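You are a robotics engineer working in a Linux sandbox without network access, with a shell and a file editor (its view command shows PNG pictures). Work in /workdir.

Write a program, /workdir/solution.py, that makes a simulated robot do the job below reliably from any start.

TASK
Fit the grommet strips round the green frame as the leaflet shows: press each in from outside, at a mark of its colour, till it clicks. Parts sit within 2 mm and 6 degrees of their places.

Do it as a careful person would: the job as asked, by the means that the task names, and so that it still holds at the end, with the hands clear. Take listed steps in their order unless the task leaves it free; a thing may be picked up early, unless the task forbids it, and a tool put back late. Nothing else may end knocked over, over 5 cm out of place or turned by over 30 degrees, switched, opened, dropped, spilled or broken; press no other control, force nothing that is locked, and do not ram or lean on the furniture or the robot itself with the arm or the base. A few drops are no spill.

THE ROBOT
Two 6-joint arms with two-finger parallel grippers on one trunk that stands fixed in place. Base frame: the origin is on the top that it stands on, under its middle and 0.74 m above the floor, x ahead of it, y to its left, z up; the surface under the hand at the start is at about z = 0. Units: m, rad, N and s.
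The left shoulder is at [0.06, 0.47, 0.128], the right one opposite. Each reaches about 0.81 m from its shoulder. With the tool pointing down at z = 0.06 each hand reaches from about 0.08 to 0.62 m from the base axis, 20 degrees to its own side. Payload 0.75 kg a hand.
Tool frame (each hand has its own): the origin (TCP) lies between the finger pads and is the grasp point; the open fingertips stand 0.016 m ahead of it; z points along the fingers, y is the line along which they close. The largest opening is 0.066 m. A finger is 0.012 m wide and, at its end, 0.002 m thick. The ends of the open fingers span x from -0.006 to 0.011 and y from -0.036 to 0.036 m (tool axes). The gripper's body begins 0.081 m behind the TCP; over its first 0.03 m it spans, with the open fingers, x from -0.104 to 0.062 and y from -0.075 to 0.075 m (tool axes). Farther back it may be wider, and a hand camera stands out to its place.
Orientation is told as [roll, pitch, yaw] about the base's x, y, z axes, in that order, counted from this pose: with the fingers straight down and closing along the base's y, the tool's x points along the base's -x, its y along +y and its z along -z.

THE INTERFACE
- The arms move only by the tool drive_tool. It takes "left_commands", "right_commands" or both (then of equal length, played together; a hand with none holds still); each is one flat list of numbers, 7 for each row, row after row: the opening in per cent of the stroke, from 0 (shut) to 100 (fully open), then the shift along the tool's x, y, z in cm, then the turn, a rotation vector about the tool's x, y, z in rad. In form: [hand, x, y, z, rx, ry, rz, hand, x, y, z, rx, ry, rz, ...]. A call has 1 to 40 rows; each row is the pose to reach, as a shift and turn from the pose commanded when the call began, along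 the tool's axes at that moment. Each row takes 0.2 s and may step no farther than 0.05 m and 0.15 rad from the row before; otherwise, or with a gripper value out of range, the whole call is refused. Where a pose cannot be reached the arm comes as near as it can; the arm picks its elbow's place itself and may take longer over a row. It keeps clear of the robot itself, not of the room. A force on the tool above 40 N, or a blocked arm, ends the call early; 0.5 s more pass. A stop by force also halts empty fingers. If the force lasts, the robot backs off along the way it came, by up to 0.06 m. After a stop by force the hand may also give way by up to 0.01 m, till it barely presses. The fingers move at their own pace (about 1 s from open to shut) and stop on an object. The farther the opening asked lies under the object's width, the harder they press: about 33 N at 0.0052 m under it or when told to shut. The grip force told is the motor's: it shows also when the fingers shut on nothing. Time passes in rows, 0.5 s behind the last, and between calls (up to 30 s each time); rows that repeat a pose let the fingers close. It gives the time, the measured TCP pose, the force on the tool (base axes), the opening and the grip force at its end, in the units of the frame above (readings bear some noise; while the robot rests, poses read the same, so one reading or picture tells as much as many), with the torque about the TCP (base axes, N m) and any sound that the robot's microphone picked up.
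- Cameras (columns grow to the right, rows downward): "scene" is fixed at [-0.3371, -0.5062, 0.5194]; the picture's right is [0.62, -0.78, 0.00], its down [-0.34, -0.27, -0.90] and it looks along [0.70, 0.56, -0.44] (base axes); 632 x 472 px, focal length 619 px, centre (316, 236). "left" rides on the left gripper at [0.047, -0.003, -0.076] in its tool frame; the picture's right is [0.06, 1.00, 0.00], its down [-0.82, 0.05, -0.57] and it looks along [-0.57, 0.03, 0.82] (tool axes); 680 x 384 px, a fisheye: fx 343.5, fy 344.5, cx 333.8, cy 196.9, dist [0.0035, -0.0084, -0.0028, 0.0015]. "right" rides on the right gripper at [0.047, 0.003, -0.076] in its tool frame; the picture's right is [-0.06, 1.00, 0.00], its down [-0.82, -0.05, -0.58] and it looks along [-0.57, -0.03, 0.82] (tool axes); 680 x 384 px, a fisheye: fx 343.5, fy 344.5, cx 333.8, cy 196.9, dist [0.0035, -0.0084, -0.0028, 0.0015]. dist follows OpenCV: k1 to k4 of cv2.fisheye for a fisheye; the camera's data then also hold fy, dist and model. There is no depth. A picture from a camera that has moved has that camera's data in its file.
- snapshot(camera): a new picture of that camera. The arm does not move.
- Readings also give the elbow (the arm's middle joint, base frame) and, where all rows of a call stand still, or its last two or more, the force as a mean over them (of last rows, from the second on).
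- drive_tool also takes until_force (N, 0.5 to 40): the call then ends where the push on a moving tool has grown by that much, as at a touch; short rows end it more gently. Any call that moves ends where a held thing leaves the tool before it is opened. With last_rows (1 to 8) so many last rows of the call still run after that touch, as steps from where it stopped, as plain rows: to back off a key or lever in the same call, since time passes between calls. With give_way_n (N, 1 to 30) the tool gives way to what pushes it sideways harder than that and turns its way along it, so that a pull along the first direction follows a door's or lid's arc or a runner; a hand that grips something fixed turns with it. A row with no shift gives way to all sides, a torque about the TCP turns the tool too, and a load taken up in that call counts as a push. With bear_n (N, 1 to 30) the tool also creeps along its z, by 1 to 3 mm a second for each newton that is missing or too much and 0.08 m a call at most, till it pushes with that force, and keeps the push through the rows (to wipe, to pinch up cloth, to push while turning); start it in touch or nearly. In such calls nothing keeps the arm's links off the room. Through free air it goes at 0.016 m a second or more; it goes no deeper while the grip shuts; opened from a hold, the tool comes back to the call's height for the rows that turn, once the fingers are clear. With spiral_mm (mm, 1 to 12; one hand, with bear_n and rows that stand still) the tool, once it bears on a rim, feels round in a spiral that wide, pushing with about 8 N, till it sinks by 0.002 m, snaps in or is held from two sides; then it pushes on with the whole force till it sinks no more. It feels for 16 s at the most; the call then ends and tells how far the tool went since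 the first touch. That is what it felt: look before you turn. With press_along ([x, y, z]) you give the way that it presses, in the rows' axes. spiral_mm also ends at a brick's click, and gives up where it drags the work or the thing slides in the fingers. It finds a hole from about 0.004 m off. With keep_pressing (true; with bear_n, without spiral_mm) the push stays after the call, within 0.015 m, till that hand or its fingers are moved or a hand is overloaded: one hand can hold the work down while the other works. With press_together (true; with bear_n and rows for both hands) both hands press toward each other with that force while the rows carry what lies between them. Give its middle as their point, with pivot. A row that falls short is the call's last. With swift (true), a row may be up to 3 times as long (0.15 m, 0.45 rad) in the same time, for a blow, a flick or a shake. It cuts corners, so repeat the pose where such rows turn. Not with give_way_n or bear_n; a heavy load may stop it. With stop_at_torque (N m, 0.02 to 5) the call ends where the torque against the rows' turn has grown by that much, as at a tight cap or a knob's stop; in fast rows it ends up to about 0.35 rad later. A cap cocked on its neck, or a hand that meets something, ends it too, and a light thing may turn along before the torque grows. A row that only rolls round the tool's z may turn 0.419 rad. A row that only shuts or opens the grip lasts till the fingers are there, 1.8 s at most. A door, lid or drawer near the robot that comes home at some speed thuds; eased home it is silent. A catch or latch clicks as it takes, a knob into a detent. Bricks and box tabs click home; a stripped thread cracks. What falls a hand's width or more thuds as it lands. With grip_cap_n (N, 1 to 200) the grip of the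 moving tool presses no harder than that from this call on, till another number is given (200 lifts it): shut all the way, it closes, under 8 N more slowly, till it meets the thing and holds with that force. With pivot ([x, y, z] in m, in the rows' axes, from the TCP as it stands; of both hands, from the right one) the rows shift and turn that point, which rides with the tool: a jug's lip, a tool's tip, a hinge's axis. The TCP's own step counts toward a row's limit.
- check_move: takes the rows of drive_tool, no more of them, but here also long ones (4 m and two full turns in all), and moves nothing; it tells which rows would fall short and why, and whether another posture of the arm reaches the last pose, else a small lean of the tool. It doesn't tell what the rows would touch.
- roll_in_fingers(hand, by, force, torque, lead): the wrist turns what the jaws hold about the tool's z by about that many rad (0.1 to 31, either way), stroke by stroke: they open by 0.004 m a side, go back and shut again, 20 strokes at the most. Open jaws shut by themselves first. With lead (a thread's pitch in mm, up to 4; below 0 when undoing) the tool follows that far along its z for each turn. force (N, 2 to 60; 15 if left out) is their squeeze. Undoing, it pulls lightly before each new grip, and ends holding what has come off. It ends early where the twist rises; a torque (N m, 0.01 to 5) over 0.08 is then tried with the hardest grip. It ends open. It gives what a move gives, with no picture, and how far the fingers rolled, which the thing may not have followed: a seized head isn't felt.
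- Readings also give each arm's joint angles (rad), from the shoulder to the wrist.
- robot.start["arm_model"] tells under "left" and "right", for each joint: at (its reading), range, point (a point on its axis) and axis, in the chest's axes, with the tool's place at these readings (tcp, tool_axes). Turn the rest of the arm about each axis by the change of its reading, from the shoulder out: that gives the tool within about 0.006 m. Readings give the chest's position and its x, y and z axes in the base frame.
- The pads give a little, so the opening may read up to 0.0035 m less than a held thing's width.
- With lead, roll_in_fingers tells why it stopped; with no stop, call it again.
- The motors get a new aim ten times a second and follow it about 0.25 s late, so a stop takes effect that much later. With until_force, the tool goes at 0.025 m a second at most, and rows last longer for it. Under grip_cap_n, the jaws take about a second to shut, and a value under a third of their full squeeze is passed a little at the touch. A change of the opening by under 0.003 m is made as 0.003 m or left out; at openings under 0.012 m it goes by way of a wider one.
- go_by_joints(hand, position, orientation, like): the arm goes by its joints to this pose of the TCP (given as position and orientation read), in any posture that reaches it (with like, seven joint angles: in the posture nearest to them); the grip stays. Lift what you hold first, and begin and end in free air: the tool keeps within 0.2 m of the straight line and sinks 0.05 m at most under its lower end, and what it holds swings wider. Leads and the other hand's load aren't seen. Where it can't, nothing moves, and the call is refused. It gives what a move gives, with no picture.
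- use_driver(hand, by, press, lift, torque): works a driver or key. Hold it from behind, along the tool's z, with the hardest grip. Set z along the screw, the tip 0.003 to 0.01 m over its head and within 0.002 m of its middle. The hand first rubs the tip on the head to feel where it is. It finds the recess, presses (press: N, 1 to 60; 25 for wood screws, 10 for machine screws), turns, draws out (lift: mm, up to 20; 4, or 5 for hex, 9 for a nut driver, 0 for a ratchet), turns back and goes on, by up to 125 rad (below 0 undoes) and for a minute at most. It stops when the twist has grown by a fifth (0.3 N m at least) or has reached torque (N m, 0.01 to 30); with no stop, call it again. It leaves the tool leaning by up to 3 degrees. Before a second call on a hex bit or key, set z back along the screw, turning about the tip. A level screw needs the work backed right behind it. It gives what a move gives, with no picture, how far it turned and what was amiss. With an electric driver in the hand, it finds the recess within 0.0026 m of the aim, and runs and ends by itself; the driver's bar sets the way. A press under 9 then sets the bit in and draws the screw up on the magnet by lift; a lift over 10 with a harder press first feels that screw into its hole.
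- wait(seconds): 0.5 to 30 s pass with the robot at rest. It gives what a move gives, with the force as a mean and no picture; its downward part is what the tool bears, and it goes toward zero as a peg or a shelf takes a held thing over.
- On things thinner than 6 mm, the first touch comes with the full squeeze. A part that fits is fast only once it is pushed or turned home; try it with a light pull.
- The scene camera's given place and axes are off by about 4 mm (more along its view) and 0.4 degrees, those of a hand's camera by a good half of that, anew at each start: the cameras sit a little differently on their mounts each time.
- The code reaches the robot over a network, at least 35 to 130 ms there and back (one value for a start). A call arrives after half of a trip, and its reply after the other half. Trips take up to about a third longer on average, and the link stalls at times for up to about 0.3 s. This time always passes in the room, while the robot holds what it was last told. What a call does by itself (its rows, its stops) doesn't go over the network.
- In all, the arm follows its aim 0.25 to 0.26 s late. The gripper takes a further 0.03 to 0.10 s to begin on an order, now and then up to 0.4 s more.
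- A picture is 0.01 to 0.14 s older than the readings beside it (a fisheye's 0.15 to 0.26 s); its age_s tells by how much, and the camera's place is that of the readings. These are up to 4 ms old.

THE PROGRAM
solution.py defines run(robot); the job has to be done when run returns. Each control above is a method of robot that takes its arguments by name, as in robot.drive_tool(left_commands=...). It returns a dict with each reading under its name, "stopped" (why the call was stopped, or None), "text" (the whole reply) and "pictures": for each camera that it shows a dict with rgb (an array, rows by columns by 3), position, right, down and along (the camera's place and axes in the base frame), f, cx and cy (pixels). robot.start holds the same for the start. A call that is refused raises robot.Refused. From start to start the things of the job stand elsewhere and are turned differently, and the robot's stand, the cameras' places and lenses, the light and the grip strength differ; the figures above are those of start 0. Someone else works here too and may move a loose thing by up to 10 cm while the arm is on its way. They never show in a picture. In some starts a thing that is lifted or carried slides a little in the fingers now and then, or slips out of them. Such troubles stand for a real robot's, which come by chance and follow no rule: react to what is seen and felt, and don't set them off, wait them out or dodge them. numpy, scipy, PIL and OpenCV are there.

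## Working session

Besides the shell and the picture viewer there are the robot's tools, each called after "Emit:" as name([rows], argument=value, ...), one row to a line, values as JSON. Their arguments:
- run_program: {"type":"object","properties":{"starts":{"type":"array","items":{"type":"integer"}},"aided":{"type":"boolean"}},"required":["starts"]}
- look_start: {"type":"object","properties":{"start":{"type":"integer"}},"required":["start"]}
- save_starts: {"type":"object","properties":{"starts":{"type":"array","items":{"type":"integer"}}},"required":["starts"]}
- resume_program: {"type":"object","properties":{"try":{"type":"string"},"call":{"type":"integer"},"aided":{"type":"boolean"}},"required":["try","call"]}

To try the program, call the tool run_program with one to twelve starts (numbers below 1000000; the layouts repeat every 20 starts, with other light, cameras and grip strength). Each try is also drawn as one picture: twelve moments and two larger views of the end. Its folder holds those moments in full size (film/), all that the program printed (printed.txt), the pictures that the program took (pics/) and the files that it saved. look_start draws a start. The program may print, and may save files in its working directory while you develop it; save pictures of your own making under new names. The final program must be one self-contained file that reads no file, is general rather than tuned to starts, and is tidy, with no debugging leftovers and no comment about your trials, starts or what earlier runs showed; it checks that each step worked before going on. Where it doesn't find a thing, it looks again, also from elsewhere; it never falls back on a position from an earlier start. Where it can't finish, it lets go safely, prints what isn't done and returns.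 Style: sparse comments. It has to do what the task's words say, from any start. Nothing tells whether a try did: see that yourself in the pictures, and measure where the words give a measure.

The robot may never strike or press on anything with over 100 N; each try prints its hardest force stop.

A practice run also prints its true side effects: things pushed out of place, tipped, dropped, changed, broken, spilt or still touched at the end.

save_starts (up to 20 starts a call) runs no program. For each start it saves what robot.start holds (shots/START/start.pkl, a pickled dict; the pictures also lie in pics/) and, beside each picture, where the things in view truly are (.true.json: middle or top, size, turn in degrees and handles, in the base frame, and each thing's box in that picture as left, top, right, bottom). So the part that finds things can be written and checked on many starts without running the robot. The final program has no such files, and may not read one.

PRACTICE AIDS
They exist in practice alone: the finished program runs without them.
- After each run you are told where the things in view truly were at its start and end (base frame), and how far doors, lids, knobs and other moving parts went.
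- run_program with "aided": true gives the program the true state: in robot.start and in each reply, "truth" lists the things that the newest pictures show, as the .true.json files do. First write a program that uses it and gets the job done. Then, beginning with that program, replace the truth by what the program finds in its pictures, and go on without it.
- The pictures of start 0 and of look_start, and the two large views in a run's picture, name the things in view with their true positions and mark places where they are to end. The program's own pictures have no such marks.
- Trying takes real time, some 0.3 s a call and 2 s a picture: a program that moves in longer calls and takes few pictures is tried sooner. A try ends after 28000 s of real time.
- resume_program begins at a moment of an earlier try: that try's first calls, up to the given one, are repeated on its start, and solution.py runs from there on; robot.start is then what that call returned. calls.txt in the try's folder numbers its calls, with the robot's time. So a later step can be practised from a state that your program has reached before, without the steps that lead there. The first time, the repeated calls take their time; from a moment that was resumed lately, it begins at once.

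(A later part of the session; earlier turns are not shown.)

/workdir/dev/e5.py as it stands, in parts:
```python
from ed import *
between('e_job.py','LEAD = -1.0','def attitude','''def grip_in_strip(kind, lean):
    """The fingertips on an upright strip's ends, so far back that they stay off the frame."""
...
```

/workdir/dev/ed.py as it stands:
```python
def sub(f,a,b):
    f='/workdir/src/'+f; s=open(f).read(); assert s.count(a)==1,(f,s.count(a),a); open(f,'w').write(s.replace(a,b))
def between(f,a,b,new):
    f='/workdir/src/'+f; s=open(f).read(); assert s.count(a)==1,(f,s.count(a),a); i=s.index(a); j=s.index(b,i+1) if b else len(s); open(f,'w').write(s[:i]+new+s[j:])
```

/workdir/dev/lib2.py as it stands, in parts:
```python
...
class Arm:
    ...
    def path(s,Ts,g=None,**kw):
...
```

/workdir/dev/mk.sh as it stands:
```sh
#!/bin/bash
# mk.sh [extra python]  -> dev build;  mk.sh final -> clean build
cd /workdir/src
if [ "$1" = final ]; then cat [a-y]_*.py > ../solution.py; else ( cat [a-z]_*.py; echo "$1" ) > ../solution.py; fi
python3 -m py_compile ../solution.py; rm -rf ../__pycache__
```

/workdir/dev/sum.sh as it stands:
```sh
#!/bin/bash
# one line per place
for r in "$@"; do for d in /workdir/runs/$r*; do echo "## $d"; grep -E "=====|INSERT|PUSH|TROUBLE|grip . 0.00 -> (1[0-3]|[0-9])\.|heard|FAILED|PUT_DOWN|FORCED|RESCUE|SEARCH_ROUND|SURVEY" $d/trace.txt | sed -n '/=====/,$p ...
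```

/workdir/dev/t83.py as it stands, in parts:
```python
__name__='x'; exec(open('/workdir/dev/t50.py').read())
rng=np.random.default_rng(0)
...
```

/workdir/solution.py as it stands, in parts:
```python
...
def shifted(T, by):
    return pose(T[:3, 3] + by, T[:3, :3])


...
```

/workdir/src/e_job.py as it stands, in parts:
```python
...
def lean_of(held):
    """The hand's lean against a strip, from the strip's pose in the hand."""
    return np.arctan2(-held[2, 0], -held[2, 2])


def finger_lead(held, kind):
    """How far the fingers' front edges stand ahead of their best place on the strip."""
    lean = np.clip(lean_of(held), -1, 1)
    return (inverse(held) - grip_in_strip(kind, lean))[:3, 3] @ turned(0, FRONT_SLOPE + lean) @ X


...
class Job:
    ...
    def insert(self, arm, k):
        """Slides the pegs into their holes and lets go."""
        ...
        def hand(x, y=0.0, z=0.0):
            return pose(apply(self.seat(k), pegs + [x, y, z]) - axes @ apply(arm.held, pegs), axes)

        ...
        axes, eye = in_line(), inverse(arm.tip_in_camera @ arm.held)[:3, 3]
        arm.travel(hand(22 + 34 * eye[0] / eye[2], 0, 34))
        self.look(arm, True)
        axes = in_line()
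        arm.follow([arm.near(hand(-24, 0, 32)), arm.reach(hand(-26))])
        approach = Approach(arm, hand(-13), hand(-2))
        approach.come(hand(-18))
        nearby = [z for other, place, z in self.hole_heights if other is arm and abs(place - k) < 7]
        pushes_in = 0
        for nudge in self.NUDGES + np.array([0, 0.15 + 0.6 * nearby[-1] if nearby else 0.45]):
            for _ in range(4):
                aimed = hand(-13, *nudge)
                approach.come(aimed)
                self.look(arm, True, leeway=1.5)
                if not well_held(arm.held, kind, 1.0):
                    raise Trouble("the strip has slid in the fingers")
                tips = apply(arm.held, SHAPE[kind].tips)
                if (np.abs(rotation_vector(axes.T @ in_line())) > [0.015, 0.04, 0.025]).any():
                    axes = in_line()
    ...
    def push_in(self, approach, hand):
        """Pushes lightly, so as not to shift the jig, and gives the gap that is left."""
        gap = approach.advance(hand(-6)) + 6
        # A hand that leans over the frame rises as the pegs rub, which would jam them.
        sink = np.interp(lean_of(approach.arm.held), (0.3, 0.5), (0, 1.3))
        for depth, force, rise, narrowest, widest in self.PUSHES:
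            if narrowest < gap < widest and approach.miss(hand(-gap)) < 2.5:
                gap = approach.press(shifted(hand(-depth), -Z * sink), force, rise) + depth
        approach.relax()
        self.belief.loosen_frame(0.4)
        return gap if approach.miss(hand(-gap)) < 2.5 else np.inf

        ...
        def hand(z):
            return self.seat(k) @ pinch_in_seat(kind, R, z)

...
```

Emit:
run_program(starts=[146,6,26,46,66,86,126,166,4,24,144,51])

```text
start 146: the program ran to its end; ended at 240 s after 109 calls; force stops 0; side effects: none; picture: runs/048_start146/film.png
truly, at the start (base frame, m): frame jig middle [0.36, 0.247, 0.049], turned -95.0 degrees; short grommet strip middle [0.255, -0.364, 0.013], turned -89.0 degrees; short grommet strip middle [0.254, -0.302, 0.013], turned -89.0 degrees; medium grommet strip middle [0.313, -0.363, 0.013], turned -89.0 degrees; medium grommet strip middle [0.312, -0.301, 0.013], turned -89.0 degrees; long grommet strip middle [0.37, -0.35, 0.013], turned -89.0 degrees; long grommet strip middle [0.369, -0.268, 0.013], turned -89.0 degrees; long grommet strip middle [0.367, -0.187, 0.013], turned -89.0 degrees; long grommet strip middle [0.415, -0.35, 0.013], turned -89.0 degrees; long grommet strip middle [0.414, -0.268, 0.013], turned -89.0 degrees; long grommet strip middle [0.412, -0.186, 0.013], turned -89.0 degrees; medium grommet strip middle [0.311, -0.239, 0.013], turned -89.0 degrees; medium grommet strip middle [0.31, -0.177, 0.013], turned -89.0 degrees; short grommet strip middle [0.253, -0.24, 0.013], turned -89.0 degrees; short grommet strip middle [0.252, -0.178, 0.013], turned -89.0 degrees; grommet strip board middle [0.321, -0.269, 0.006], turned -89.0 degrees
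truly, at the end (base frame, m): frame jig middle [0.36, 0.247, 0.049], turned -95.0 degrees; short grommet strip middle [0.255, -0.364, 0.013], turned -89.0 degrees; short grommet strip middle [0.254, -0.302, 0.013], turned -89.0 degrees; medium grommet strip middle [0.314, -0.363, 0.013], turned -89.0 degrees; medium grommet strip middle [0.312, -0.301, 0.013], turned -89.0 degrees; long grommet strip middle [0.441, -0.01, 0.085], turned 71.0 degrees; long grommet strip middle [0.369, -0.268, 0.013], turned -89.0 degrees; long grommet strip middle [0.367, -0.186, 0.013], turned -89.0 degrees; long grommet strip middle [0.415, -0.35, 0.013], turned -89.0 degrees; long grommet strip middle [0.414, -0.268, 0.013], turned -89.0 degrees; long grommet strip middle [0.412, -0.186, 0.013], turned -89.0 degrees; medium grommet strip middle [0.311, -0.239, 0.013], turned -89.0 degrees; medium grommet strip middle [0.31, -0.177, 0.013], turned -89.0 degrees; short grommet strip middle [0.253, -0.24, 0.013], turned -89.0 degrees; short grommet strip middle [0.252, -0.178, 0.013], turned -89.0 degrees; grommet strip board middle [0.321, -0.269, 0.006], turned -89.0 degrees
The black strip for hole 23: the pegs do not go far enough in with this grip.
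calls 109 sim 239.8 real 150 cpu 12 done 1 troubles 1

start 6: the program ran to its end; ended at 353 s after 164 calls; force stops 0; side effects: none; picture: runs/048_start6/film.png
truly, at the start (base frame, m): frame jig middle [0.36, 0.246, 0.049], turned -95.0 degrees; short grommet strip middle [0.255, -0.364, 0.013], turned -89.0 degrees; short grommet strip middle [0.254, -0.302, 0.013], turned -89.0 degrees; medium grommet strip middle [0.313, -0.363, 0.013], turned -89.0 degrees; medium grommet strip middle [0.312, -0.301, 0.013], turned -89.0 degrees; long grommet strip middle [0.37, -0.351, 0.013], turned -89.0 degrees; long grommet strip middle [0.369, -0.269, 0.013], turned -89.0 degrees; long grommet strip middle [0.367, -0.187, 0.013], turned -89.0 degrees; long grommet strip middle [0.415, -0.35, 0.013], turned -89.0 degrees; long grommet strip middle [0.414, -0.268, 0.013], turned -89.0 degrees; long grommet strip middle [0.412, -0.186, 0.013], turned -89.0 degrees; medium grommet strip middle [0.311, -0.239, 0.013], turned -89.0 degrees; medium grommet strip middle [0.31, -0.177, 0.013], turned -89.0 degrees; short grommet strip middle [0.253, -0.24, 0.013], turned -89.0 degrees; short grommet strip middle [0.252, -0.178, 0.013], turned -89.0 degrees; grommet strip board middle [0.321, -0.27, 0.006], turned -89.0 degrees
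truly, at the end (base frame, m): frame jig middle [0.36, 0.246, 0.049], turned -95.0 degrees; short grommet strip middle [0.255, -0.364, 0.013], turned -89.0 degrees; short grommet strip middle [0.254, -0.302, 0.013], turned -89.0 degrees; medium grommet strip middle [0.313, -0.363, 0.013], turned -89.0 degrees; medium grommet strip middle [0.312, -0.301, 0.013], turned -89.0 degrees; long grommet strip middle [0.37, -0.351, 0.013], turned -89.0 degrees; long grommet strip middle [0.369, -0.269, 0.013], turned -89.0 degrees; long grommet strip middle [0.441, -0.01, 0.085], turned 71.0 degrees; long grommet strip middle [0.415, -0.35, 0.013], turned -89.0 degrees; long grommet strip middle [0.414, -0.268, 0.013], turned -89.0 degrees; long grommet strip middle [0.412, -0.186, 0.013], turned -89.0 degrees; medium grommet strip middle [0.311, -0.239, 0.013], turned -89.0 degrees; medium grommet strip middle [0.31, -0.177, 0.013], turned -89.0 degrees; short grommet strip middle [0.253, -0.24, 0.013], turned -89.0 degrees; short grommet strip middle [0.252, -0.178, 0.013], turned -89.0 degrees; grommet strip board middle [0.321, -0.27, 0.006], turned -89.0 degrees
The black strip for hole 23: the left arm cannot reach its goal.
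The black strip for hole 23: the strip has slid in the fingers.
calls 164 sim 352.4 real 201 cpu 13 done 1 troubles 2

start 26: the program ran to its end; ended at 166 s after 73 calls; force stops 0; side effects: none; picture: runs/048_start26/film.png
truly, at the start (base frame, m): frame jig middle [0.36, 0.247, 0.049], turned -95.0 degrees; short grommet strip middle [0.255, -0.364, 0.013], turned -89.0 degrees; short grommet strip middle [0.254, -0.302, 0.013], turned -89.0 degrees; medium grommet strip middle [0.313, -0.363, 0.013], turned -89.0 degrees; medium grommet strip middle [0.312, -0.301, 0.013], turned -89.0 degrees; long grommet strip middle [0.37, -0.35, 0.013], turned -89.0 degrees; long grommet strip middle [0.369, -0.268, 0.013], turned -89.0 degrees; long grommet strip middle [0.367, -0.187, 0.013], turned -89.0 degrees; long grommet strip middle [0.415, -0.35, 0.013], turned -89.0 degrees; long grommet strip middle [0.414, -0.268, 0.013], turned -89.0 degrees; long grommet strip middle [0.412, -0.186, 0.013], turned -89.0 degrees; medium grommet strip middle [0.311, -0.239, 0.013], turned -89.0 degrees; medium grommet strip middle [0.31, -0.177, 0.013], turned -89.0 degrees; short grommet strip middle [0.253, -0.24, 0.013], turned -89.0 degrees; short grommet strip middle [0.252, -0.178, 0.013], turned -89.0 degrees; grommet strip board middle [0.321, -0.269, 0.006], turned -89.0 degrees
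truly, at the end (base frame, m): frame jig middle [0.36, 0.247, 0.049], turned -95.0 degrees; short grommet strip middle [0.255, -0.364, 0.013], turned -89.0 degrees; short grommet strip middle [0.254, -0.302, 0.013], turned -89.0 degrees; medium grommet strip middle [0.313, -0.363, 0.013], turned -89.0 degrees; medium grommet strip middle [0.312, -0.301, 0.013], turned -89.0 degrees; long grommet strip middle [0.37, -0.35, 0.013], turned -89.0 degrees; long grommet strip middle [0.369, -0.268, 0.013], turned -89.0 degrees; long grommet strip middle [0.441, -0.009, 0.085], turned 71.0 degrees; long grommet strip middle [0.415, -0.35, 0.013], turned -89.0 degrees; long grommet strip middle [0.414, -0.268, 0.013], turned -89.0 degrees; long grommet strip middle [0.412, -0.186, 0.013], turned -89.0 degrees; medium grommet strip middle [0.311, -0.239, 0.013], turned -89.0 degrees; medium grommet strip middle [0.31, -0.177, 0.013], turned -89.0 degrees; short grommet strip middle [0.253, -0.24, 0.013], turned -89.0 degrees; short grommet strip middle [0.252, -0.178, 0.013], turned -89.0 degrees; grommet strip board middle [0.321, -0.269, 0.006], turned -89.0 degrees
calls 73 sim 165.6 real 99 cpu 8 done 1 troubles 0

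start 46: the program ran to its end; ended at 213 s after 98 calls; force stops 0; side effects: none; picture: runs/048_start46/film.png
truly, at the start (base frame, m): frame jig middle [0.36, 0.246, 0.049], turned -95.0 degrees; short grommet strip middle [0.255, -0.364, 0.013], turned -89.0 degrees; short grommet strip middle [0.254, -0.302, 0.013], turned -89.0 degrees; medium grommet strip middle [0.313, -0.363, 0.013], turned -89.0 degrees; medium grommet strip middle [0.312, -0.301, 0.013], turned -89.0 degrees; long grommet strip middle [0.37, -0.351, 0.013], turned -89.0 degrees; long grommet strip middle [0.369, -0.269, 0.013], turned -89.0 degrees; long grommet strip middle [0.367, -0.187, 0.013], turned -89.0 degrees; long grommet strip middle [0.415, -0.35, 0.013], turned -89.0 degrees; long grommet strip middle [0.414, -0.268, 0.013], turned -89.0 degrees; long grommet strip middle [0.412, -0.186, 0.013], turned -89.0 degrees; medium grommet strip middle [0.311, -0.239, 0.013], turned -89.0 degrees; medium grommet strip middle [0.31, -0.177, 0.013], turned -89.0 degrees; short grommet strip middle [0.253, -0.24, 0.013], turned -89.0 degrees; short grommet strip middle [0.252, -0.178, 0.013], turned -89.0 degrees; grommet strip board middle [0.321, -0.27, 0.006], turned -89.0 degrees
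truly, at the end (base frame, m): frame jig middle [0.36, 0.246, 0.049], turned -95.0 degrees; short grommet strip middle [0.255, -0.364, 0.013], turned -89.0 degrees; short grommet strip middle [0.254, -0.302, 0.013], turned -89.0 degrees; medium grommet strip middle [0.313, -0.363, 0.013], turned -89.0 degrees; medium grommet strip middle [0.312, -0.301, 0.013], turned -89.0 degrees; long grommet strip middle [0.441, -0.01, 0.085], turned 71.0 degrees; long grommet strip middle [0.369, -0.269, 0.013], turned -89.0 degrees; long grommet strip middle [0.367, -0.187, 0.013], turned -89.0 degrees; long grommet strip middle [0.415, -0.35, 0.013], turned -89.0 degrees; long grommet strip middle [0.414, -0.268, 0.013], turned -89.0 degrees; long grommet strip middle [0.412, -0.186, 0.013], turned -89.0 degrees; medium grommet strip middle [0.311, -0.239, 0.013], turned -89.0 degrees; medium grommet strip middle [0.31, -0.177, 0.013], turned -89.0 degrees; short grommet strip middle [0.253, -0.24, 0.013], turned -89.0 degrees; short grommet strip middle [0.252, -0.178, 0.013], turned -89.0 degrees; grommet strip board middle [0.321, -0.27, 0.006], turned -89.0 degrees
calls 98 sim 212.9 real 136 cpu 10 done 1 troubles 0

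start 66: the program ran to its end; ended at 178 s after 78 calls; force stops 0; side effects: none; picture: runs/048_start66/film.png
truly, at the start (base frame, m): frame jig middle [0.36, 0.247, 0.049], turned -95.0 degrees; short grommet strip middle [0.255, -0.364, 0.013], turned -89.0 degrees; short grommet strip middle [0.254, -0.302, 0.013], turned -89.0 degrees; medium grommet strip middle [0.313, -0.363, 0.013], turned -89.0 degrees; medium grommet strip middle [0.312, -0.301, 0.013], turned -89.0 degrees; long grommet strip middle [0.37, -0.35, 0.013], turned -89.0 degrees; long grommet strip middle [0.369, -0.268, 0.013], turned -89.0 degrees; long grommet strip middle [0.367, -0.187, 0.013], turned -89.0 degrees; long grommet strip middle [0.415, -0.35, 0.013], turned -89.0 degrees; long grommet strip middle [0.414, -0.268, 0.013], turned -89.0 degrees; long grommet strip middle [0.412, -0.186, 0.013], turned -89.0 degrees; medium grommet strip middle [0.311, -0.239, 0.013], turned -89.0 degrees; medium grommet strip middle [0.31, -0.177, 0.013], turned -89.0 degrees; short grommet strip middle [0.253, -0.24, 0.013], turned -89.0 degrees; short grommet strip middle [0.252, -0.178, 0.013], turned -89.0 degrees; grommet strip board middle [0.321, -0.269, 0.006], turned -89.0 degrees
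truly, at the end (base frame, m): frame jig middle [0.36, 0.247, 0.049], turned -95.0 degrees; short grommet strip middle [0.255, -0.364, 0.013], turned -89.0 degrees; short grommet strip middle [0.254, -0.302, 0.013], turned -89.0 degrees; medium grommet strip middle [0.313, -0.363, 0.013], turned -89.0 degrees; medium grommet strip middle [0.312, -0.301, 0.013], turned -89.0 degrees; long grommet strip middle [0.441, -0.01, 0.085], turned 71.0 degrees; long grommet strip middle [0.369, -0.268, 0.013], turned -89.0 degrees; long grommet strip middle [0.367, -0.186, 0.013], turned -89.0 degrees; long grommet strip middle [0.415, -0.35, 0.013], turned -89.0 degrees; long grommet strip middle [0.414, -0.268, 0.013], turned -89.0 degrees; long grommet strip middle [0.412, -0.186, 0.013], turned -89.0 degrees; medium grommet strip middle [0.311, -0.239, 0.013], turned -89.0 degrees; medium grommet strip middle [0.31, -0.177, 0.013], turned -89.0 degrees; short grommet strip middle [0.253, -0.24, 0.013], turned -89.0 degrees; short grommet strip middle [0.252, -0.178, 0.013], turned -89.0 degrees; grommet strip board middle [0.321, -0.269, 0.006], turned -89.0 degrees
calls 78 sim 177.9 real 108 cpu 10 done 1 troubles 0

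start 86: the program ran to its end; ended at 381 s after 185 calls; force stops 0; side effects: none; picture: runs/048_start86/film.png
truly, at the start (base frame, m): frame jig middle [0.36, 0.246, 0.049], turned -95.0 degrees; short grommet strip middle [0.255, -0.364, 0.013], turned -89.0 degrees; short grommet strip middle [0.254, -0.302, 0.013], turned -89.0 degrees; medium grommet strip middle [0.313, -0.363, 0.013], turned -89.0 degrees; medium grommet strip middle [0.312, -0.301, 0.013], turned -89.0 degrees; long grommet strip middle [0.37, -0.351, 0.013], turned -89.0 degrees; long grommet strip middle [0.369, -0.269, 0.013], turned -89.0 degrees; long grommet strip middle [0.367, -0.187, 0.013], turned -89.0 degrees; long grommet strip middle [0.415, -0.35, 0.013], turned -89.0 degrees; long grommet strip middle [0.414, -0.268, 0.013], turned -89.0 degrees; long grommet strip middle [0.412, -0.186, 0.013], turned -89.0 degrees; medium grommet strip middle [0.311, -0.239, 0.013], turned -89.0 degrees; medium grommet strip middle [0.31, -0.177, 0.013], turned -89.0 degrees; short grommet strip middle [0.253, -0.24, 0.013], turned -89.0 degrees; short grommet strip middle [0.252, -0.178, 0.013], turned -89.0 degrees; grommet strip board middle [0.321, -0.27, 0.006], turned -89.0 degrees
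truly, at the end (base frame, m): frame jig middle [0.36, 0.246, 0.049], turned -95.0 degrees; short grommet strip middle [0.255, -0.364, 0.013], turned -89.0 degrees; short grommet strip middle [0.254, -0.302, 0.013], turned -89.0 degrees; medium grommet strip middle [0.313, -0.363, 0.013], turned -89.0 degrees; medium grommet strip middle [0.312, -0.301, 0.013], turned -89.0 degrees; long grommet strip middle [0.441, -0.01, 0.085], turned 71.0 degrees; long grommet strip middle [0.369, -0.269, 0.013], turned -89.0 degrees; long grommet strip middle [0.367, -0.187, 0.013], turned -89.0 degrees; long grommet strip middle [0.415, -0.35, 0.013], turned -89.0 degrees; long grommet strip middle [0.414, -0.268, 0.013], turned -89.0 degrees; long grommet strip middle [0.412, -0.186, 0.013], turned -89.0 degrees; medium grommet strip middle [0.311, -0.239, 0.013], turned -89.0 degrees; medium grommet strip middle [0.31, -0.177, 0.013], turned -89.0 degrees; short grommet strip middle [0.253, -0.24, 0.013], turned -89.0 degrees; short grommet strip middle [0.252, -0.178, 0.013], turned -89.0 degrees; grommet strip board middle [0.321, -0.27, 0.006], turned -89.0 degrees
The black strip for hole 23: the left arm cannot reach its goal.
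The black strip for hole 23: the left arm cannot reach its goal.
calls 185 sim 380.8 real 232 cpu 15 done 1 troubles 2

start 126: the program ran to its end; ended at 228 s after 97 calls; force stops 0; side effects: none; picture: runs/048_start126/film.png
truly, at the start (base frame, m): frame jig middle [0.36, 0.247, 0.049], turned -95.0 degrees; short grommet strip middle [0.255, -0.364, 0.013], turned -89.0 degrees; short grommet strip middle [0.254, -0.302, 0.013], turned -89.0 degrees; medium grommet strip middle [0.313, -0.363, 0.013], turned -89.0 degrees; medium grommet strip middle [0.312, -0.301, 0.013], turned -89.0 degrees; long grommet strip middle [0.37, -0.35, 0.013], turned -89.0 degrees; long grommet strip middle [0.369, -0.268, 0.013], turned -89.0 degrees; long grommet strip middle [0.367, -0.187, 0.013], turned -89.0 degrees; long grommet strip middle [0.415, -0.35, 0.013], turned -89.0 degrees; long grommet strip middle [0.414, -0.268, 0.013], turned -89.0 degrees; long grommet strip middle [0.412, -0.186, 0.013], turned -89.0 degrees; medium grommet strip middle [0.311, -0.239, 0.013], turned -89.0 degrees; medium grommet strip middle [0.31, -0.177, 0.013], turned -89.0 degrees; short grommet strip middle [0.253, -0.24, 0.013], turned -89.0 degrees; short grommet strip middle [0.252, -0.178, 0.013], turned -89.0 degrees; grommet strip board middle [0.321, -0.269, 0.006], turned -89.0 degrees
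truly, at the end (base frame, m): frame jig middle [0.36, 0.247, 0.049], turned -95.0 degrees; short grommet strip middle [0.255, -0.364, 0.013], turned -89.0 degrees; short grommet strip middle [0.254, -0.302, 0.013], turned -89.0 degrees; medium grommet strip middle [0.313, -0.363, 0.013], turned -89.0 degrees; medium grommet strip middle [0.312, -0.301, 0.013], turned -89.0 degrees; long grommet strip middle [0.441, -0.01, 0.085], turned 71.0 degrees; long grommet strip middle [0.369, -0.268, 0.013], turned -89.0 degrees; long grommet strip middle [0.367, -0.186, 0.013], turned -89.0 degrees; long grommet strip middle [0.415, -0.35, 0.013], turned -89.0 degrees; long grommet strip middle [0.414, -0.268, 0.013], turned -89.0 degrees; long grommet strip middle [0.412, -0.186, 0.013], turned -89.0 degrees; medium grommet strip middle [0.311, -0.239, 0.013], turned -89.0 degrees; medium grommet strip middle [0.31, -0.177, 0.013], turned -89.0 degrees; short grommet strip middle [0.253, -0.24, 0.013], turned -89.0 degrees; short grommet strip middle [0.252, -0.178, 0.013], turned -89.0 degrees; grommet strip board middle [0.321, -0.269, 0.006], turned -89.0 degrees
calls 97 sim 227.7 real 142 cpu 11 done 1 troubles 0

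start 166: the program ran to its end; ended at 214 s after 95 calls; force stops 0; side effects: none; picture: runs/048_start166/film.png
truly, at the start (base frame, m): frame jig middle [0.36, 0.246, 0.049], turned -95.0 degrees; short grommet strip middle [0.255, -0.364, 0.013], turned -89.0 degrees; short grommet strip middle [0.254, -0.302, 0.013], turned -89.0 degrees; medium grommet strip middle [0.313, -0.363, 0.013], turned -89.0 degrees; medium grommet strip middle [0.312, -0.301, 0.013], turned -89.0 degrees; long grommet strip middle [0.37, -0.351, 0.013], turned -89.0 degrees; long grommet strip middle [0.369, -0.269, 0.013], turned -89.0 degrees; long grommet strip middle [0.367, -0.187, 0.013], turned -89.0 degrees; long grommet strip middle [0.415, -0.35, 0.013], turned -89.0 degrees; long grommet strip middle [0.414, -0.268, 0.013], turned -89.0 degrees; long grommet strip middle [0.412, -0.186, 0.013], turned -89.0 degrees; medium grommet strip middle [0.311, -0.239, 0.013], turned -89.0 degrees; medium grommet strip middle [0.31, -0.177, 0.013], turned -89.0 degrees; short grommet strip middle [0.253, -0.24, 0.013], turned -89.0 degrees; short grommet strip middle [0.252, -0.178, 0.013], turned -89.0 degrees; grommet strip board middle [0.321, -0.27, 0.006], turned -89.0 degrees
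truly, at the end (base frame, m): frame jig middle [0.36, 0.246, 0.049], turned -95.0 degrees; short grommet strip middle [0.255, -0.364, 0.013], turned -89.0 degrees; short grommet strip middle [0.254, -0.302, 0.013], turned -89.0 degrees; medium grommet strip middle [0.313, -0.363, 0.013], turned -89.0 degrees; medium grommet strip middle [0.312, -0.301, 0.013], turned -89.0 degrees; long grommet strip middle [0.441, -0.01, 0.085], turned 71.0 degrees; long grommet strip middle [0.369, -0.269, 0.013], turned -89.0 degrees; long grommet strip middle [0.367, -0.187, 0.013], turned -89.0 degrees; long grommet strip middle [0.415, -0.35, 0.013], turned -89.0 degrees; long grommet strip middle [0.414, -0.268, 0.013], turned -89.0 degrees; long grommet strip middle [0.412, -0.186, 0.013], turned -89.0 degrees; medium grommet strip middle [0.311, -0.239, 0.013], turned -89.0 degrees; medium grommet strip middle [0.31, -0.177, 0.013], turned -89.0 degrees; short grommet strip middle [0.253, -0.24, 0.013], turned -89.0 degrees; short grommet strip middle [0.252, -0.178, 0.013], turned -89.0 degrees; grommet strip board middle [0.321, -0.27, 0.006], turned -89.0 degrees
calls 95 sim 214.4 real 139 cpu 11 done 1 troubles 0

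start 4: the program ran to its end; ended at 205 s after 97 calls; force stops 0; side effects: none; picture: runs/048_start4/film.png
truly, at the start (base frame, m): frame jig middle [0.34, 0.259, 0.049], turned -90.0 degrees; short grommet strip middle [0.258, -0.363, 0.013], turned -90.0 degrees; short grommet strip middle [0.258, -0.301, 0.013], turned -90.0 degrees; medium grommet strip middle [0.316, -0.363, 0.013], turned -90.0 degrees; medium grommet strip middle [0.316, -0.301, 0.013], turned -90.0 degrees; long grommet strip middle [0.373, -0.352, 0.013], turned -90.0 degrees; long grommet strip middle [0.373, -0.27, 0.013], turned -90.0 degrees; long grommet strip middle [0.373, -0.188, 0.013], turned -90.0 degrees; long grommet strip middle [0.418, -0.352, 0.013], turned -90.0 degrees; long grommet strip middle [0.418, -0.27, 0.013], turned -90.0 degrees; long grommet strip middle [0.418, -0.188, 0.013], turned -90.0 degrees; medium grommet strip middle [0.316, -0.239, 0.013], turned -90.0 degrees; medium grommet strip middle [0.316, -0.177, 0.013], turned -90.0 degrees; short grommet strip middle [0.258, -0.239, 0.013], turned -90.0 degrees; short grommet strip middle [0.258, -0.177, 0.013], turned -90.0 degrees; grommet strip board middle [0.325, -0.27, 0.006], turned -90.0 degrees
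truly, at the end (base frame, m): frame jig middle [0.34, 0.259, 0.049], turned -90.0 degrees; short grommet strip middle [0.258, -0.363, 0.013], turned -90.0 degrees; short grommet strip middle [0.258, -0.301, 0.013], turned -90.0 degrees; medium grommet strip middle [0.316, -0.363, 0.013], turned -90.0 degrees; medium grommet strip middle [0.316, -0.301, 0.013], turned -90.0 degrees; long grommet strip middle [0.441, 0.01, 0.085], turned 76.0 degrees; long grommet strip middle [0.373, -0.27, 0.013], turned -90.0 degrees; long grommet strip middle [0.373, -0.188, 0.013], turned -90.0 degrees; long grommet strip middle [0.418, -0.352, 0.013], turned -90.0 degrees; long grommet strip middle [0.418, -0.27, 0.013], turned -90.0 degrees; long grommet strip middle [0.418, -0.188, 0.013], turned -90.0 degrees; medium grommet strip middle [0.316, -0.239, 0.013], turned -90.0 degrees; medium grommet strip middle [0.316, -0.177, 0.013], turned -90.0 degrees; short grommet strip middle [0.258, -0.239, 0.013], turned -90.0 degrees; short grommet strip middle [0.258, -0.177, 0.013], turned -90.0 degrees; grommet strip board middle [0.325, -0.27, 0.006], turned -90.0 degrees
calls 97 sim 205.1 real 136 cpu 9 done 1 troubles 0

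start 24: the program ran to its end; ended at 221 s after 96 calls; force stops 0; side effects: none; picture: runs/048_start24/film.png
truly, at the start (base frame, m): frame jig middle [0.34, 0.259, 0.049], turned -90.0 degrees; short grommet strip middle [0.258, -0.363, 0.013], turned -90.0 degrees; short grommet strip middle [0.258, -0.301, 0.013], turned -90.0 degrees; medium grommet strip middle [0.316, -0.363, 0.013], turned -90.0 degrees; medium grommet strip middle [0.316, -0.301, 0.013], turned -90.0 degrees; long grommet strip middle [0.373, -0.352, 0.013], turned -90.0 degrees; long grommet strip middle [0.373, -0.27, 0.013], turned -90.0 degrees; long grommet strip middle [0.373, -0.188, 0.013], turned -90.0 degrees; long grommet strip middle [0.418, -0.352, 0.013], turned -90.0 degrees; long grommet strip middle [0.418, -0.27, 0.013], turned -90.0 degrees; long grommet strip middle [0.418, -0.188, 0.013], turned -90.0 degrees; medium grommet strip middle [0.316, -0.239, 0.013], turned -90.0 degrees; medium grommet strip middle [0.316, -0.177, 0.013], turned -90.0 degrees; short grommet strip middle [0.258, -0.239, 0.013], turned -90.0 degrees; short grommet strip middle [0.258, -0.177, 0.013], turned -90.0 degrees; grommet strip board middle [0.325, -0.27, 0.006], turned -90.0 degrees
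truly, at the end (base frame, m): frame jig middle [0.34, 0.259, 0.049], turned -90.0 degrees; short grommet strip middle [0.258, -0.363, 0.013], turned -90.0 degrees; short grommet strip middle [0.258, -0.301, 0.013], turned -90.0 degrees; medium grommet strip middle [0.316, -0.363, 0.013], turned -90.0 degrees; medium grommet strip middle [0.316, -0.301, 0.013], turned -90.0 degrees; long grommet strip middle [0.441, 0.01, 0.085], turned 76.0 degrees; long grommet strip middle [0.373, -0.27, 0.013], turned -90.0 degrees; long grommet strip middle [0.373, -0.188, 0.013], turned -90.0 degrees; long grommet strip middle [0.418, -0.352, 0.013], turned -90.0 degrees; long grommet strip middle [0.418, -0.27, 0.013], turned -90.0 degrees; long grommet strip middle [0.418, -0.188, 0.013], turned -90.0 degrees; medium grommet strip middle [0.316, -0.239, 0.013], turned -90.0 degrees; medium grommet strip middle [0.316, -0.177, 0.013], turned -90.0 degrees; short grommet strip middle [0.258, -0.239, 0.013], turned -90.0 degrees; short grommet strip middle [0.258, -0.177, 0.013], turned -90.0 degrees; grommet strip board middle [0.325, -0.27, 0.006], turned -90.0 degrees
calls 96 sim 221.4 real 139 cpu 11 done 1 troubles 0

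start 144: the program ran to its end; ended at 218 s after 93 calls; force stops 0; side effects: none; picture: runs/048_start144/film.png
truly, at the start (base frame, m): frame jig middle [0.34, 0.259, 0.049], turned -90.0 degrees; short grommet strip middle [0.258, -0.363, 0.013], turned -90.0 degrees; short grommet strip middle [0.258, -0.301, 0.013], turned -90.0 degrees; medium grommet strip middle [0.316, -0.363, 0.013], turned -90.0 degrees; medium grommet strip middle [0.316, -0.301, 0.013], turned -90.0 degrees; long grommet strip middle [0.373, -0.352, 0.013], turned -90.0 degrees; long grommet strip middle [0.373, -0.27, 0.013], turned -90.0 degrees; long grommet strip middle [0.373, -0.188, 0.013], turned -90.0 degrees; long grommet strip middle [0.418, -0.352, 0.013], turned -90.0 degrees; long grommet strip middle [0.418, -0.27, 0.013], turned -90.0 degrees; long grommet strip middle [0.418, -0.188, 0.013], turned -90.0 degrees; medium grommet strip middle [0.316, -0.239, 0.013], turned -90.0 degrees; medium grommet strip middle [0.316, -0.177, 0.013], turned -90.0 degrees; short grommet strip middle [0.258, -0.239, 0.013], turned -90.0 degrees; short grommet strip middle [0.258, -0.177, 0.013], turned -90.0 degrees; grommet leaflet middle [0.603, -0.033, 0.133], turned -86.0 degrees
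truly, at the end (base frame, m): frame jig middle [0.34, 0.259, 0.049], turned -90.0 degrees; short grommet strip middle [0.258, -0.363, 0.013], turned -90.0 degrees; short grommet strip middle [0.258, -0.301, 0.013], turned -90.0 degrees; medium grommet strip middle [0.316, -0.363, 0.013], turned -90.0 degrees; medium grommet strip middle [0.316, -0.301, 0.013], turned -90.0 degrees; long grommet strip middle [0.441, 0.01, 0.085], turned 76.0 degrees; long grommet strip middle [0.373, -0.27, 0.013], turned -90.0 degrees; long grommet strip middle [0.373, -0.188, 0.013], turned -90.0 degrees; long grommet strip middle [0.418, -0.352, 0.013], turned -90.0 degrees; long grommet strip middle [0.418, -0.27, 0.013], turned -90.0 degrees; long grommet strip middle [0.418, -0.188, 0.013], turned -90.0 degrees; medium grommet strip middle [0.316, -0.239, 0.013], turned -90.0 degrees; medium grommet strip middle [0.316, -0.177, 0.013], turned -90.0 degrees; short grommet strip middle [0.258, -0.239, 0.013], turned -90.0 degrees; short grommet strip middle [0.258, -0.177, 0.013], turned -90.0 degrees; grommet strip board middle [0.325, -0.27, 0.006], turned -90.0 degrees
calls 93 sim 217.6 real 126 cpu 8 done 1 troubles 0

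start 51: the program ran to its end; ended at 177 s after 76 calls; force stops 0; side effects: none; picture: runs/048_start51/film.png
truly, at the start (base frame, m): frame jig middle [0.34, 0.259, 0.049], turned -90.0 degrees; short grommet strip middle [0.255, -0.363, 0.013], turned -92.0 degrees; short grommet strip middle [0.258, -0.301, 0.013], turned -92.0 degrees; medium grommet strip middle [0.313, -0.366, 0.013], turned -92.0 degrees; medium grommet strip middle [0.316, -0.304, 0.013], turned -92.0 degrees; long grommet strip middle [0.371, -0.357, 0.013], turned -92.0 degrees; long grommet strip middle [0.374, -0.275, 0.013], turned -92.0 degrees; long grommet strip middle [0.378, -0.193, 0.013], turned -92.0 degrees; long grommet strip middle [0.416, -0.359, 0.013], turned -92.0 degrees; long grommet strip middle [0.419, -0.277, 0.013], turned -92.0 degrees; long grommet strip middle [0.423, -0.195, 0.013], turned -92.0 degrees; medium grommet strip middle [0.318, -0.242, 0.013], turned -92.0 degrees; medium grommet strip middle [0.321, -0.18, 0.013], turned -92.0 degrees; short grommet strip middle [0.26, -0.239, 0.013], turned -92.0 degrees; short grommet strip middle [0.263, -0.177, 0.013], turned -92.0 degrees; grommet strip board middle [0.326, -0.273, 0.006], turned -92.0 degrees
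truly, at the end (base frame, m): frame jig middle [0.34, 0.259, 0.049], turned -90.0 degrees; short grommet strip middle [0.255, -0.363, 0.013], turned -92.0 degrees; short grommet strip middle [0.258, -0.301, 0.013], turned -92.0 degrees; medium grommet strip middle [0.313, -0.366, 0.013], turned -92.0 degrees; medium grommet strip middle [0.316, -0.304, 0.013], turned -92.0 degrees; long grommet strip middle [0.371, -0.357, 0.013], turned -92.0 degrees; long grommet strip middle [0.374, -0.275, 0.013], turned -92.0 degrees; long grommet strip middle [0.441, 0.01, 0.085], turned 76.0 degrees; long grommet strip middle [0.416, -0.359, 0.013], turned -92.0 degrees; long grommet strip middle [0.419, -0.277, 0.013], turned -92.0 degrees; long grommet strip middle [0.423, -0.195, 0.013], turned -92.0 degrees; medium grommet strip middle [0.318, -0.242, 0.013], turned -92.0 degrees; medium grommet strip middle [0.321, -0.18, 0.013], turned -92.0 degrees; short grommet strip middle [0.26, -0.239, 0.013], turned -92.0 degrees; short grommet strip middle [0.263, -0.177, 0.013], turned -92.0 degrees; grommet strip board middle [0.326, -0.273, 0.006], turned -92.0 degrees
calls 76 sim 176.9 real 112 cpu 8 done 1 troubles 0
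```

```bash
cd /workdir; W=300 dev/sum.sh 048 | grep -v '^$'; python3 dev/t90.py 048 | tail -32; grep -E "BY_JOINTS|travel l" runs/048_start51/trace.txt | head -12 | cut -c1-140
```

```text
## /workdir/runs/048_start126
22 53 black 23 v SR v l P1.31 @0.51 *snap w12.50
## /workdir/runs/048_start144
22 47 black 23 v v l P1.41 @0.45 *snap w12.40
## /workdir/runs/048_start146
24 55 black 23 v l P3.85 @0.51 [the pegs do not go far enough in with th] v l P0.72 @0.52 *snap w12.60
## /workdir/runs/048_start166
24 56 black 23 SR v v l P1.87 @0.44 *snap w12.20
## /workdir/runs/048_start24
24 57 black 23 v v l P1.59 @0.45 *snap w12.30
## /workdir/runs/048_start26
23 51 black 23 v l P2.18 @0.52 *snap w12.50
## /workdir/runs/048_start4
22 49 black 23 v l P9.14 @0.44 Pinf @0.42 P8.48 @0.42 P1.70 @0.36 *snap w12.50
## /workdir/runs/048_start46
24 54 black 23 v v l P0.94 @0.52 *snap w12.40
## /workdir/runs/048_start51
23 50 black 23 v l P1.22 @0.38 *snap w12.40
## /workdir/runs/048_start6
24 58 black 23 v v l P5.72 @0.52 Pinf @0.34 [the left arm cannot reach its goal] v l P5.10 @0.52 [the strip has slid in the fingers] v l P1.11 @0.50 *snap w12.40
## /workdir/runs/048_start66
24 56 black 23 v l P1.08 @0.51 *snap w12.20
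## /workdir/runs/048_start86
24 56 black 23 v l P8.34 @0.52 P8.93 @0.38 Pinf @0.31 [the left arm cannot reach its goal] v l Pinf @0.51 Pinf @0.40 [the left arm cannot reach its goal] v l Pinf @0.52 P1.07 @0.35 *snap w12.40
0.33 0.4 1 of 5 x [-1.2 -1.2 -1.2] rise [0.4 0.4 0.4] zfinal [0.6 0.6 0.6] gap>3 0
0.4 0.47 3 of 7 x [-1.8 -1.6 -1.4] rise [0.7 1.2 1.6] zfinal [0.4 0.5 0.5] gap>3 0
0.47 0.7 8 of 12 x [-5.3 -2.7 -0.9] rise [0.9 2.1 3.5] zfinal [-0.1  1.3  2.6] gap>3 4
048_start126 l 23 1.31 0.51 [-1.  -0.4  0.5] 2/0.0:-1.3,1.8 0/0.0:-1.1,0.9
048_start144 l 23 1.41 0.45 [ 0.1 -0.1  0.6] 2/0.0:-1.4,1.2 0/0.0:-1.4,0.5
048_start146 l 23 3.85 0.51 [-0.6  0.   0.1] 2/0.0:-4.1,3.0 5/0.0:-3.8,3.2 0/0.0:-4.4,1.8
048_start146 l 23 0.72 0.52 [-0.3  0.  -0.2] 2/0.0:-0.7,0.8 0/0.0:-1.0,-0.5
048_start166 l 23 1.87 0.44 [ 0.1  0.1 -0.4] 2/0.0:-1.9,1.3 0/0.0:-1.9,0.5
/048_start24 l 23 1.59 0.45 [ 0.1 -0.1 -0.1] 2/0.0:-1.6,1.0 0/0.0:-1.8,0.4
/048_start26 l 23 2.18 0.52 [-3.1 -0.8  0.9] 5/0.0:-4.0,1.0 2/0.0:-2.2,1.6 0/0.0:-2.3,0.6
s/048_start4 l 23 9.14 0.44 [-3.5 -1.9  1.2] 5/0.0:-9.1,2.4 0/0.0:-8.9,-1.3
s/048_start4 l 23 inf 0.42 [-3.5 -2.6  0.3] 0/0.0:-9.8,1.3
s/048_start4 l 23 8.48 0.42 [-3.  -0.7  0.3] 5/0.0:-9.0,1.3 5/0.7:-8.9,1.4 5/-0.7:-8.5,1.9 0/0.0:-8.4,1.8
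/048_start46 l 23 0.94 0.52 [-1.  -0.5  0.3] 2/0.0:-0.9,1.2 0/0.0:-0.9,0.1
s/048_start6 l 23 5.72 0.52 [-1.1 -0.1  0.8] 2/0.0:-5.7,4.1 0/0.0:-5.5,1.9
s/048_start6 l 23 inf 0.34 [-2. -1.  1.] 5/0.0:-7.9,1.7 5/0.7:-7.7,1.8 5/-0.7:-7.5,2.1 0/0.0:-7.0,3.1
s/048_start6 l 23 5.1 0.52 [-1.  -0.4  0.3] 2/0.0:-5.1,4.2 0/0.0:-4.7,2.5
s/048_start6 l 23 1.11 0.5 [0.  0.  0.2] 2/0.0:-1.1,1.2 0/0.0:-1.0,0.4
/048_start66 l 23 1.08 0.51 [-1.4 -0.3  0. ] 5/0.0:-4.4,0.4 2/0.0:-1.1,0.6 0/0.0:-1.0,-0.3
/048_start86 l 23 8.34 0.52 [-3.4 -1.7  0.7] 5/0.0:-9.2,2.3 5/0.7:-8.3,4.1 0/0.0:-8.4,1.8
/048_start86 l 23 8.93 0.38 [-3.1 -1.4  0.6] 5/0.0:-9.0,1.7 5/0.7:-9.0,1.7 5/-0.7:-8.9,1.8 0/0.0:-8.6,1.9
/048_start86 l 23 inf 0.31 [-3.1 -1.6  0.4] 5/0.0:-8.9,0.9 5/0.7:-7.8,2.7 0/0.0:-7.1,3.8
/048_start86 l 23 inf 0.51 [-3.1 -0.9  0.9] 5/0.0:-8.3,3.5 5/0.7:-8.2,3.8 0/0.0:-8.3,2.9
/048_start86 l 23 inf 0.4 [-2.  -0.3  0.7] 5/0.0:-7.7,1.8 5/0.7:-7.0,2.9 2/0.0:-6.6,3.2 0/0.0:-6.5,3.3
/048_start86 l 23 inf 0.52 [-0.3  0.6 -0. ] 2/0.0:-5.1,3.3 5/0.0:-4.8,3.6 5/-0.5:-4.6,3.7 5/0.5:-4.3,3.9 0/0.0:-4.2,2.6
   2    4.8   BY_JOINTS left [1.114, 0.367, 0.0, 1.089, 0.002, 1.735, 1.103]
   3    7.0  travel l [0.25 2.95 7.19] droop [ 0.76 -0.39]
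   5   10.8  travel l [-0.43 -0.26  6.03] droop [ 1.16 -0.07]
   7   12.9  travel l [-0.8   0.49  0.91] droop [ 1.34 -0.45]
   9   18.0  travel l [ 0.78 -1.41  4.3 ] droop [ 1.85 -0.47]
  11   22.5  travel l [-0.01 -1.15 -4.61] droop [1.4  0.07]
  13   27.8  travel l [-0.1   1.07  2.64] droop [ 2.35 -0.19]
  41   96.4    travel l [ 0.51 -1.92 -1.74] droop [2.03 0.44]
  50  116.2   travel l [ 1.72  0.01 -5.44] droop [1.57 1.07]
  64  140.2    travel l [ -0.46  -1.14 -13.61] droop [0.8  1.26]
  76  176.9 travel l [-0.52  0.74  0.4 ] droop [1.64 0.64]
```

```bash
cd /workdir; for d in runs/046_start146 runs/046_start66 runs/046_start144 runs/048_*; do awk -v d=$d '/===== black 29/{exit} /REL tips/{rel=$0; sub(/.*REL tips/,"",rel)} /advance/{adv=$0; sub(/.*advance/,"",adv); sub(/ F.*/,"",adv)} /come/{c=$0; sub(/.*come/,"",c); sub(/trim.*/,"",c)} /PUSH/{p=$0; sub(/.*PUSH/,"",p); print substr(d,6), rel, "come", c, "adv", adv, p}' $d/trace.txt; done | sed 's/  */ /g' | cut -c1-190
```

```text
046_start146 [-14. -0.82 0.99] [ 0.1 0.23 -0.34] come [ 0.51 -0.69 -0.28] adv [-1.16 -0.2 -0.1 ] gap inf lead -0.26 lean 0.53
046_start146 [-13.98 0.15 1.18] [-0.03 -0.01 -0.27] come [0.68 0.24 0.18] adv [-0.77 -0.1 -0.17] gap inf lead -0.99 lean 0.52
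046_start146 [-15.23 0.16 0.41] [ 0.03 0.04 -0.16] come [-0.27 0.35 0.19] adv [-0.84 -0.14 0.11] gap 3.21 lead -0.68 lean 0.52
046_start146 [-15.08 -0.36 2.33] [ 0.01 -0.17 -0.05] come [-0.67 -0.17 0.42] adv [-0.58 0.16 -1.06] gap 3.25 lead -0.40 lean 0.53
046_start146 [-16.17 -0.96 1.2 ] [-0.03 0.08 -0.1 ] come [-1.58 -0.83 0.27] adv [-2.01 -0.67 0.12] gap 0.97 lead -1.14 lean 0.53
046_start66 [-13.88 -0.46 0.82] [-0.19 0.32 -0.14] come [0.81 0.06 1.15] adv [-2.04 -0.51 0.19] gap 1.27 lead 0.45 lean 0.51
046_start144 [-14.01 0.41 1.13] [-0.02 0.01 0.08] come [-0.04 0.16 0.45] adv [-0.88 0.25 0.28] gap 1.18 lead -0.63 lean 0.45
048_start126 [-15.27 0.29 1.13] [-0.06 -0.32 -0.31] come [-1.19 -0.24 0.52] adv [-0.97 -0.36 0.46] gap 1.31 lead -0.37 lean 0.51
048_start144 [-14.9 0.26 0.13] [-0.03 -0.19 0.02] come [-0.76 0.02 -0.62] adv [ 0.11 -0.1 0.62] gap 1.41 lead -0.03 lean 0.45
048_start146 [-13.13 0.06 0.86] [-0.01 -0.26 -0.11] come [1.8 0.29 0.26] adv [-0.63 0.04 0.06] gap 3.85 lead -0.83 lean 0.51
048_start146 [-13.82 -1.12 0.88] [ 0.21 -0.09 -0.15] come [ 0.79 -0.68 0.18] adv [-0.28 0. -0.23] gap 0.72 lead -0.37 lean 0.52
048_start166 [-13.26 0.15 0.27] [-0.34 -0.15 -0.04] come [-0.03 0.15 -0.05] adv [ 0.06 0.08 -0.41] gap 1.87 lead -0.17 lean 0.44
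048_start24 [-13.07 -0.53 0.87] [-0.27 0.13 -0.06] come [ 0.83 -0.97 0.17] adv [ 0.09 -0.11 -0.14] gap 1.59 lead -0.44 lean 0.45
048_start26 [-12.68 0.76 0.25] [-0.42 -0.17 -0.16] come [0.1 0.14 0.15] adv [-3.08 -0.76 0.89] gap 2.18 lead 0.18 lean 0.52
048_start4 [-14.34 -0.59 1.09] [0.03 0.1 0.04] come [-1.13 0.01 0.38] adv [-3.48 -1.92 1.24] gap 9.14 lead -0.77 lean 0.44
048_start4 [-12.75 -1.12 0.3 ] [0.22 1.27 1.1 ] come [ 0.89 -0.42 -0.37] adv [-3.49 -2.55 0.32] gap inf lead -0.90 lean 0.42
048_start4 [-13.27 -1.26 1.37] [0.02 1.47 1.01] come [ 0.29 -0.62 -0.36] adv [-3.05 -0.67 0.31] gap 8.48 lead -0.90 lean 0.42
048_start4 [-13.93 0.23 -0.29] [0.06 0.15 0.17] come [-0.39 0.96 -0.53] adv [-1.97 -0.08 0.81] gap 1.70 lead -1.17 lean 0.36
048_start46 [-14.38 0.62 0.76] [-0.04 -0.02 -0.1 ] come [-0.19 0.26 0.3 ] adv [-0.96 -0.48 0.29] gap 0.94 lead -1.14 lean 0.52
048_start51 [-13.82 0.05 1.01] [-0.15 -0.06 0.05] come [ 0.3 -0.13 0.04] adv [ 0. -0.13 0.35] gap 1.22 lead -0.61 lean 0.38
048_start6 [-15.55 -0.08 0.75] [0.2 0.01 0.11] come [-0.78 -0.1 -0.65] adv [-1.12 -0.08 0.81] gap 5.72 lead 0.50 lean 0.52
048_start6 [-13.99 0.4 1.48] [-0.03 0.02 0.06] come [0.07 0.77 0.35] adv [-2.05 -0.97 1.02] gap inf lead -0.39 lean 0.34
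048_start6 [-15.3 0.58 1.45] [-0.03 -0.02 0.2 ] come [-0.9 0.86 0.6 ] adv [-0.97 -0.36 0.31] gap 5.10 lead -1.01 lean 0.52
048_start6 [-14.84 -0.32 1.59] [-0.05 0.04 0.07] come [-0.01 0.1 0.63] adv [0.05 0.04 0.21] gap 1.11 lead -1.05 lean 0.50
048_start66 [-13.17 -0.86 1.14] [ 0.05 0.05 -0.13] come [ 0.8 -0.32 0.51] adv [-1.35 -0.29 0.01] gap 1.08 lead 0.64 lean 0.51
048_start86 [-14.99 -1.56 0.74] [ 0.01 0.09 -0.21] come [-0.13 -0.82 -0.41] adv [-3.35 -1.69 0.72] gap 8.34 lead -0.09 lean 0.52
048_start86 [-14.85 -1.38 1.48] [ 0.08 -0.08 0.15] come [-0.66 -0.88 -0.19] adv [-3.11 -1.41 0.63] gap 8.93 lead -0.66 lean 0.38
048_start86 [-15.08 -0.41 2. ] [-0.14 -0.02 0.01] come [-1.04 0.08 0.21] adv [-3.07 -1.58 0.43] gap inf lead -0.91 lean 0.31
048_start86 [-14.39 -0.47 0.54] [-0.05 0.19 0.15] come [-0.17 0.32 0.01] adv [-3.06 -0.87 0.87] gap inf lead 0.67 lean 0.51
048_start86 [-13.62 -0.66 1.66] [-0.3 -0.08 -0.23] come [ 0.51 -0.07 -0.06] adv [-1.99 -0.27 0.71] gap inf lead 0.00 lean 0.40
048_start86 [-15.4 -0.51 0.15] [ 0.02 -0.18 -0.16] come [-0.57 0.73 -0.15] adv [-0.28 0.65 -0.03] gap inf lead -0.25 lean 0.52
048_start86 [-14.65 -1.1 1.05] [ 0.14 -0.25 0.14] come [-0.27 -0.06 -0.52] adv [-1.85 -0.2 0.32] gap 1.07 lead -1.16 lean 0.35
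```

```bash
cd /workdir; cat > /tmp/e2.py <<'E'
import sys; sys.path.insert(0,'/workdir/dev')
from ed import *
sub('e_job.py','''        # A hand that leans over the frame rises as the pegs rub, which would jam them.
        sink = np.interp(lean_of(approach.arm.held), (0.3, 0.5), (0, 1.3))
''','''        lower = Z * rubbing_rise(approach.arm.held)
''')
sub('e_job.py','shifted(hand(-depth), -Z * sink)','shifted(hand(-depth), -lower)')
sub('e_job.py','''def finger_lead(held, kind):''','''def rubbing_rise(held):
    """How far a hand that leans over the frame rises as the pegs rub."""
    return np.interp(lean_of(held), (0.3, 0.5), (0, 1.0))


def finger_lead(held, kind):''')
sub('e_job.py','''        pushes_in = 0
        for nudge in self.NUDGES + np.array([0, 0.15 + 0.6 * nearby[-1] if nearby else 0.45]):
''','''        height, pushes_in = (0.15 + 0.6 * nearby[-1] if nearby else 0.45) - 0.6 * rubbing_rise(arm.held), 0
        for nudge in self.NUDGES + np.array([0, height]):
''')
E
python3 /tmp/e2.py; dev/mk.sh ""; tail -2 solution.py
```

```text
CHECK_PUSH = False
```

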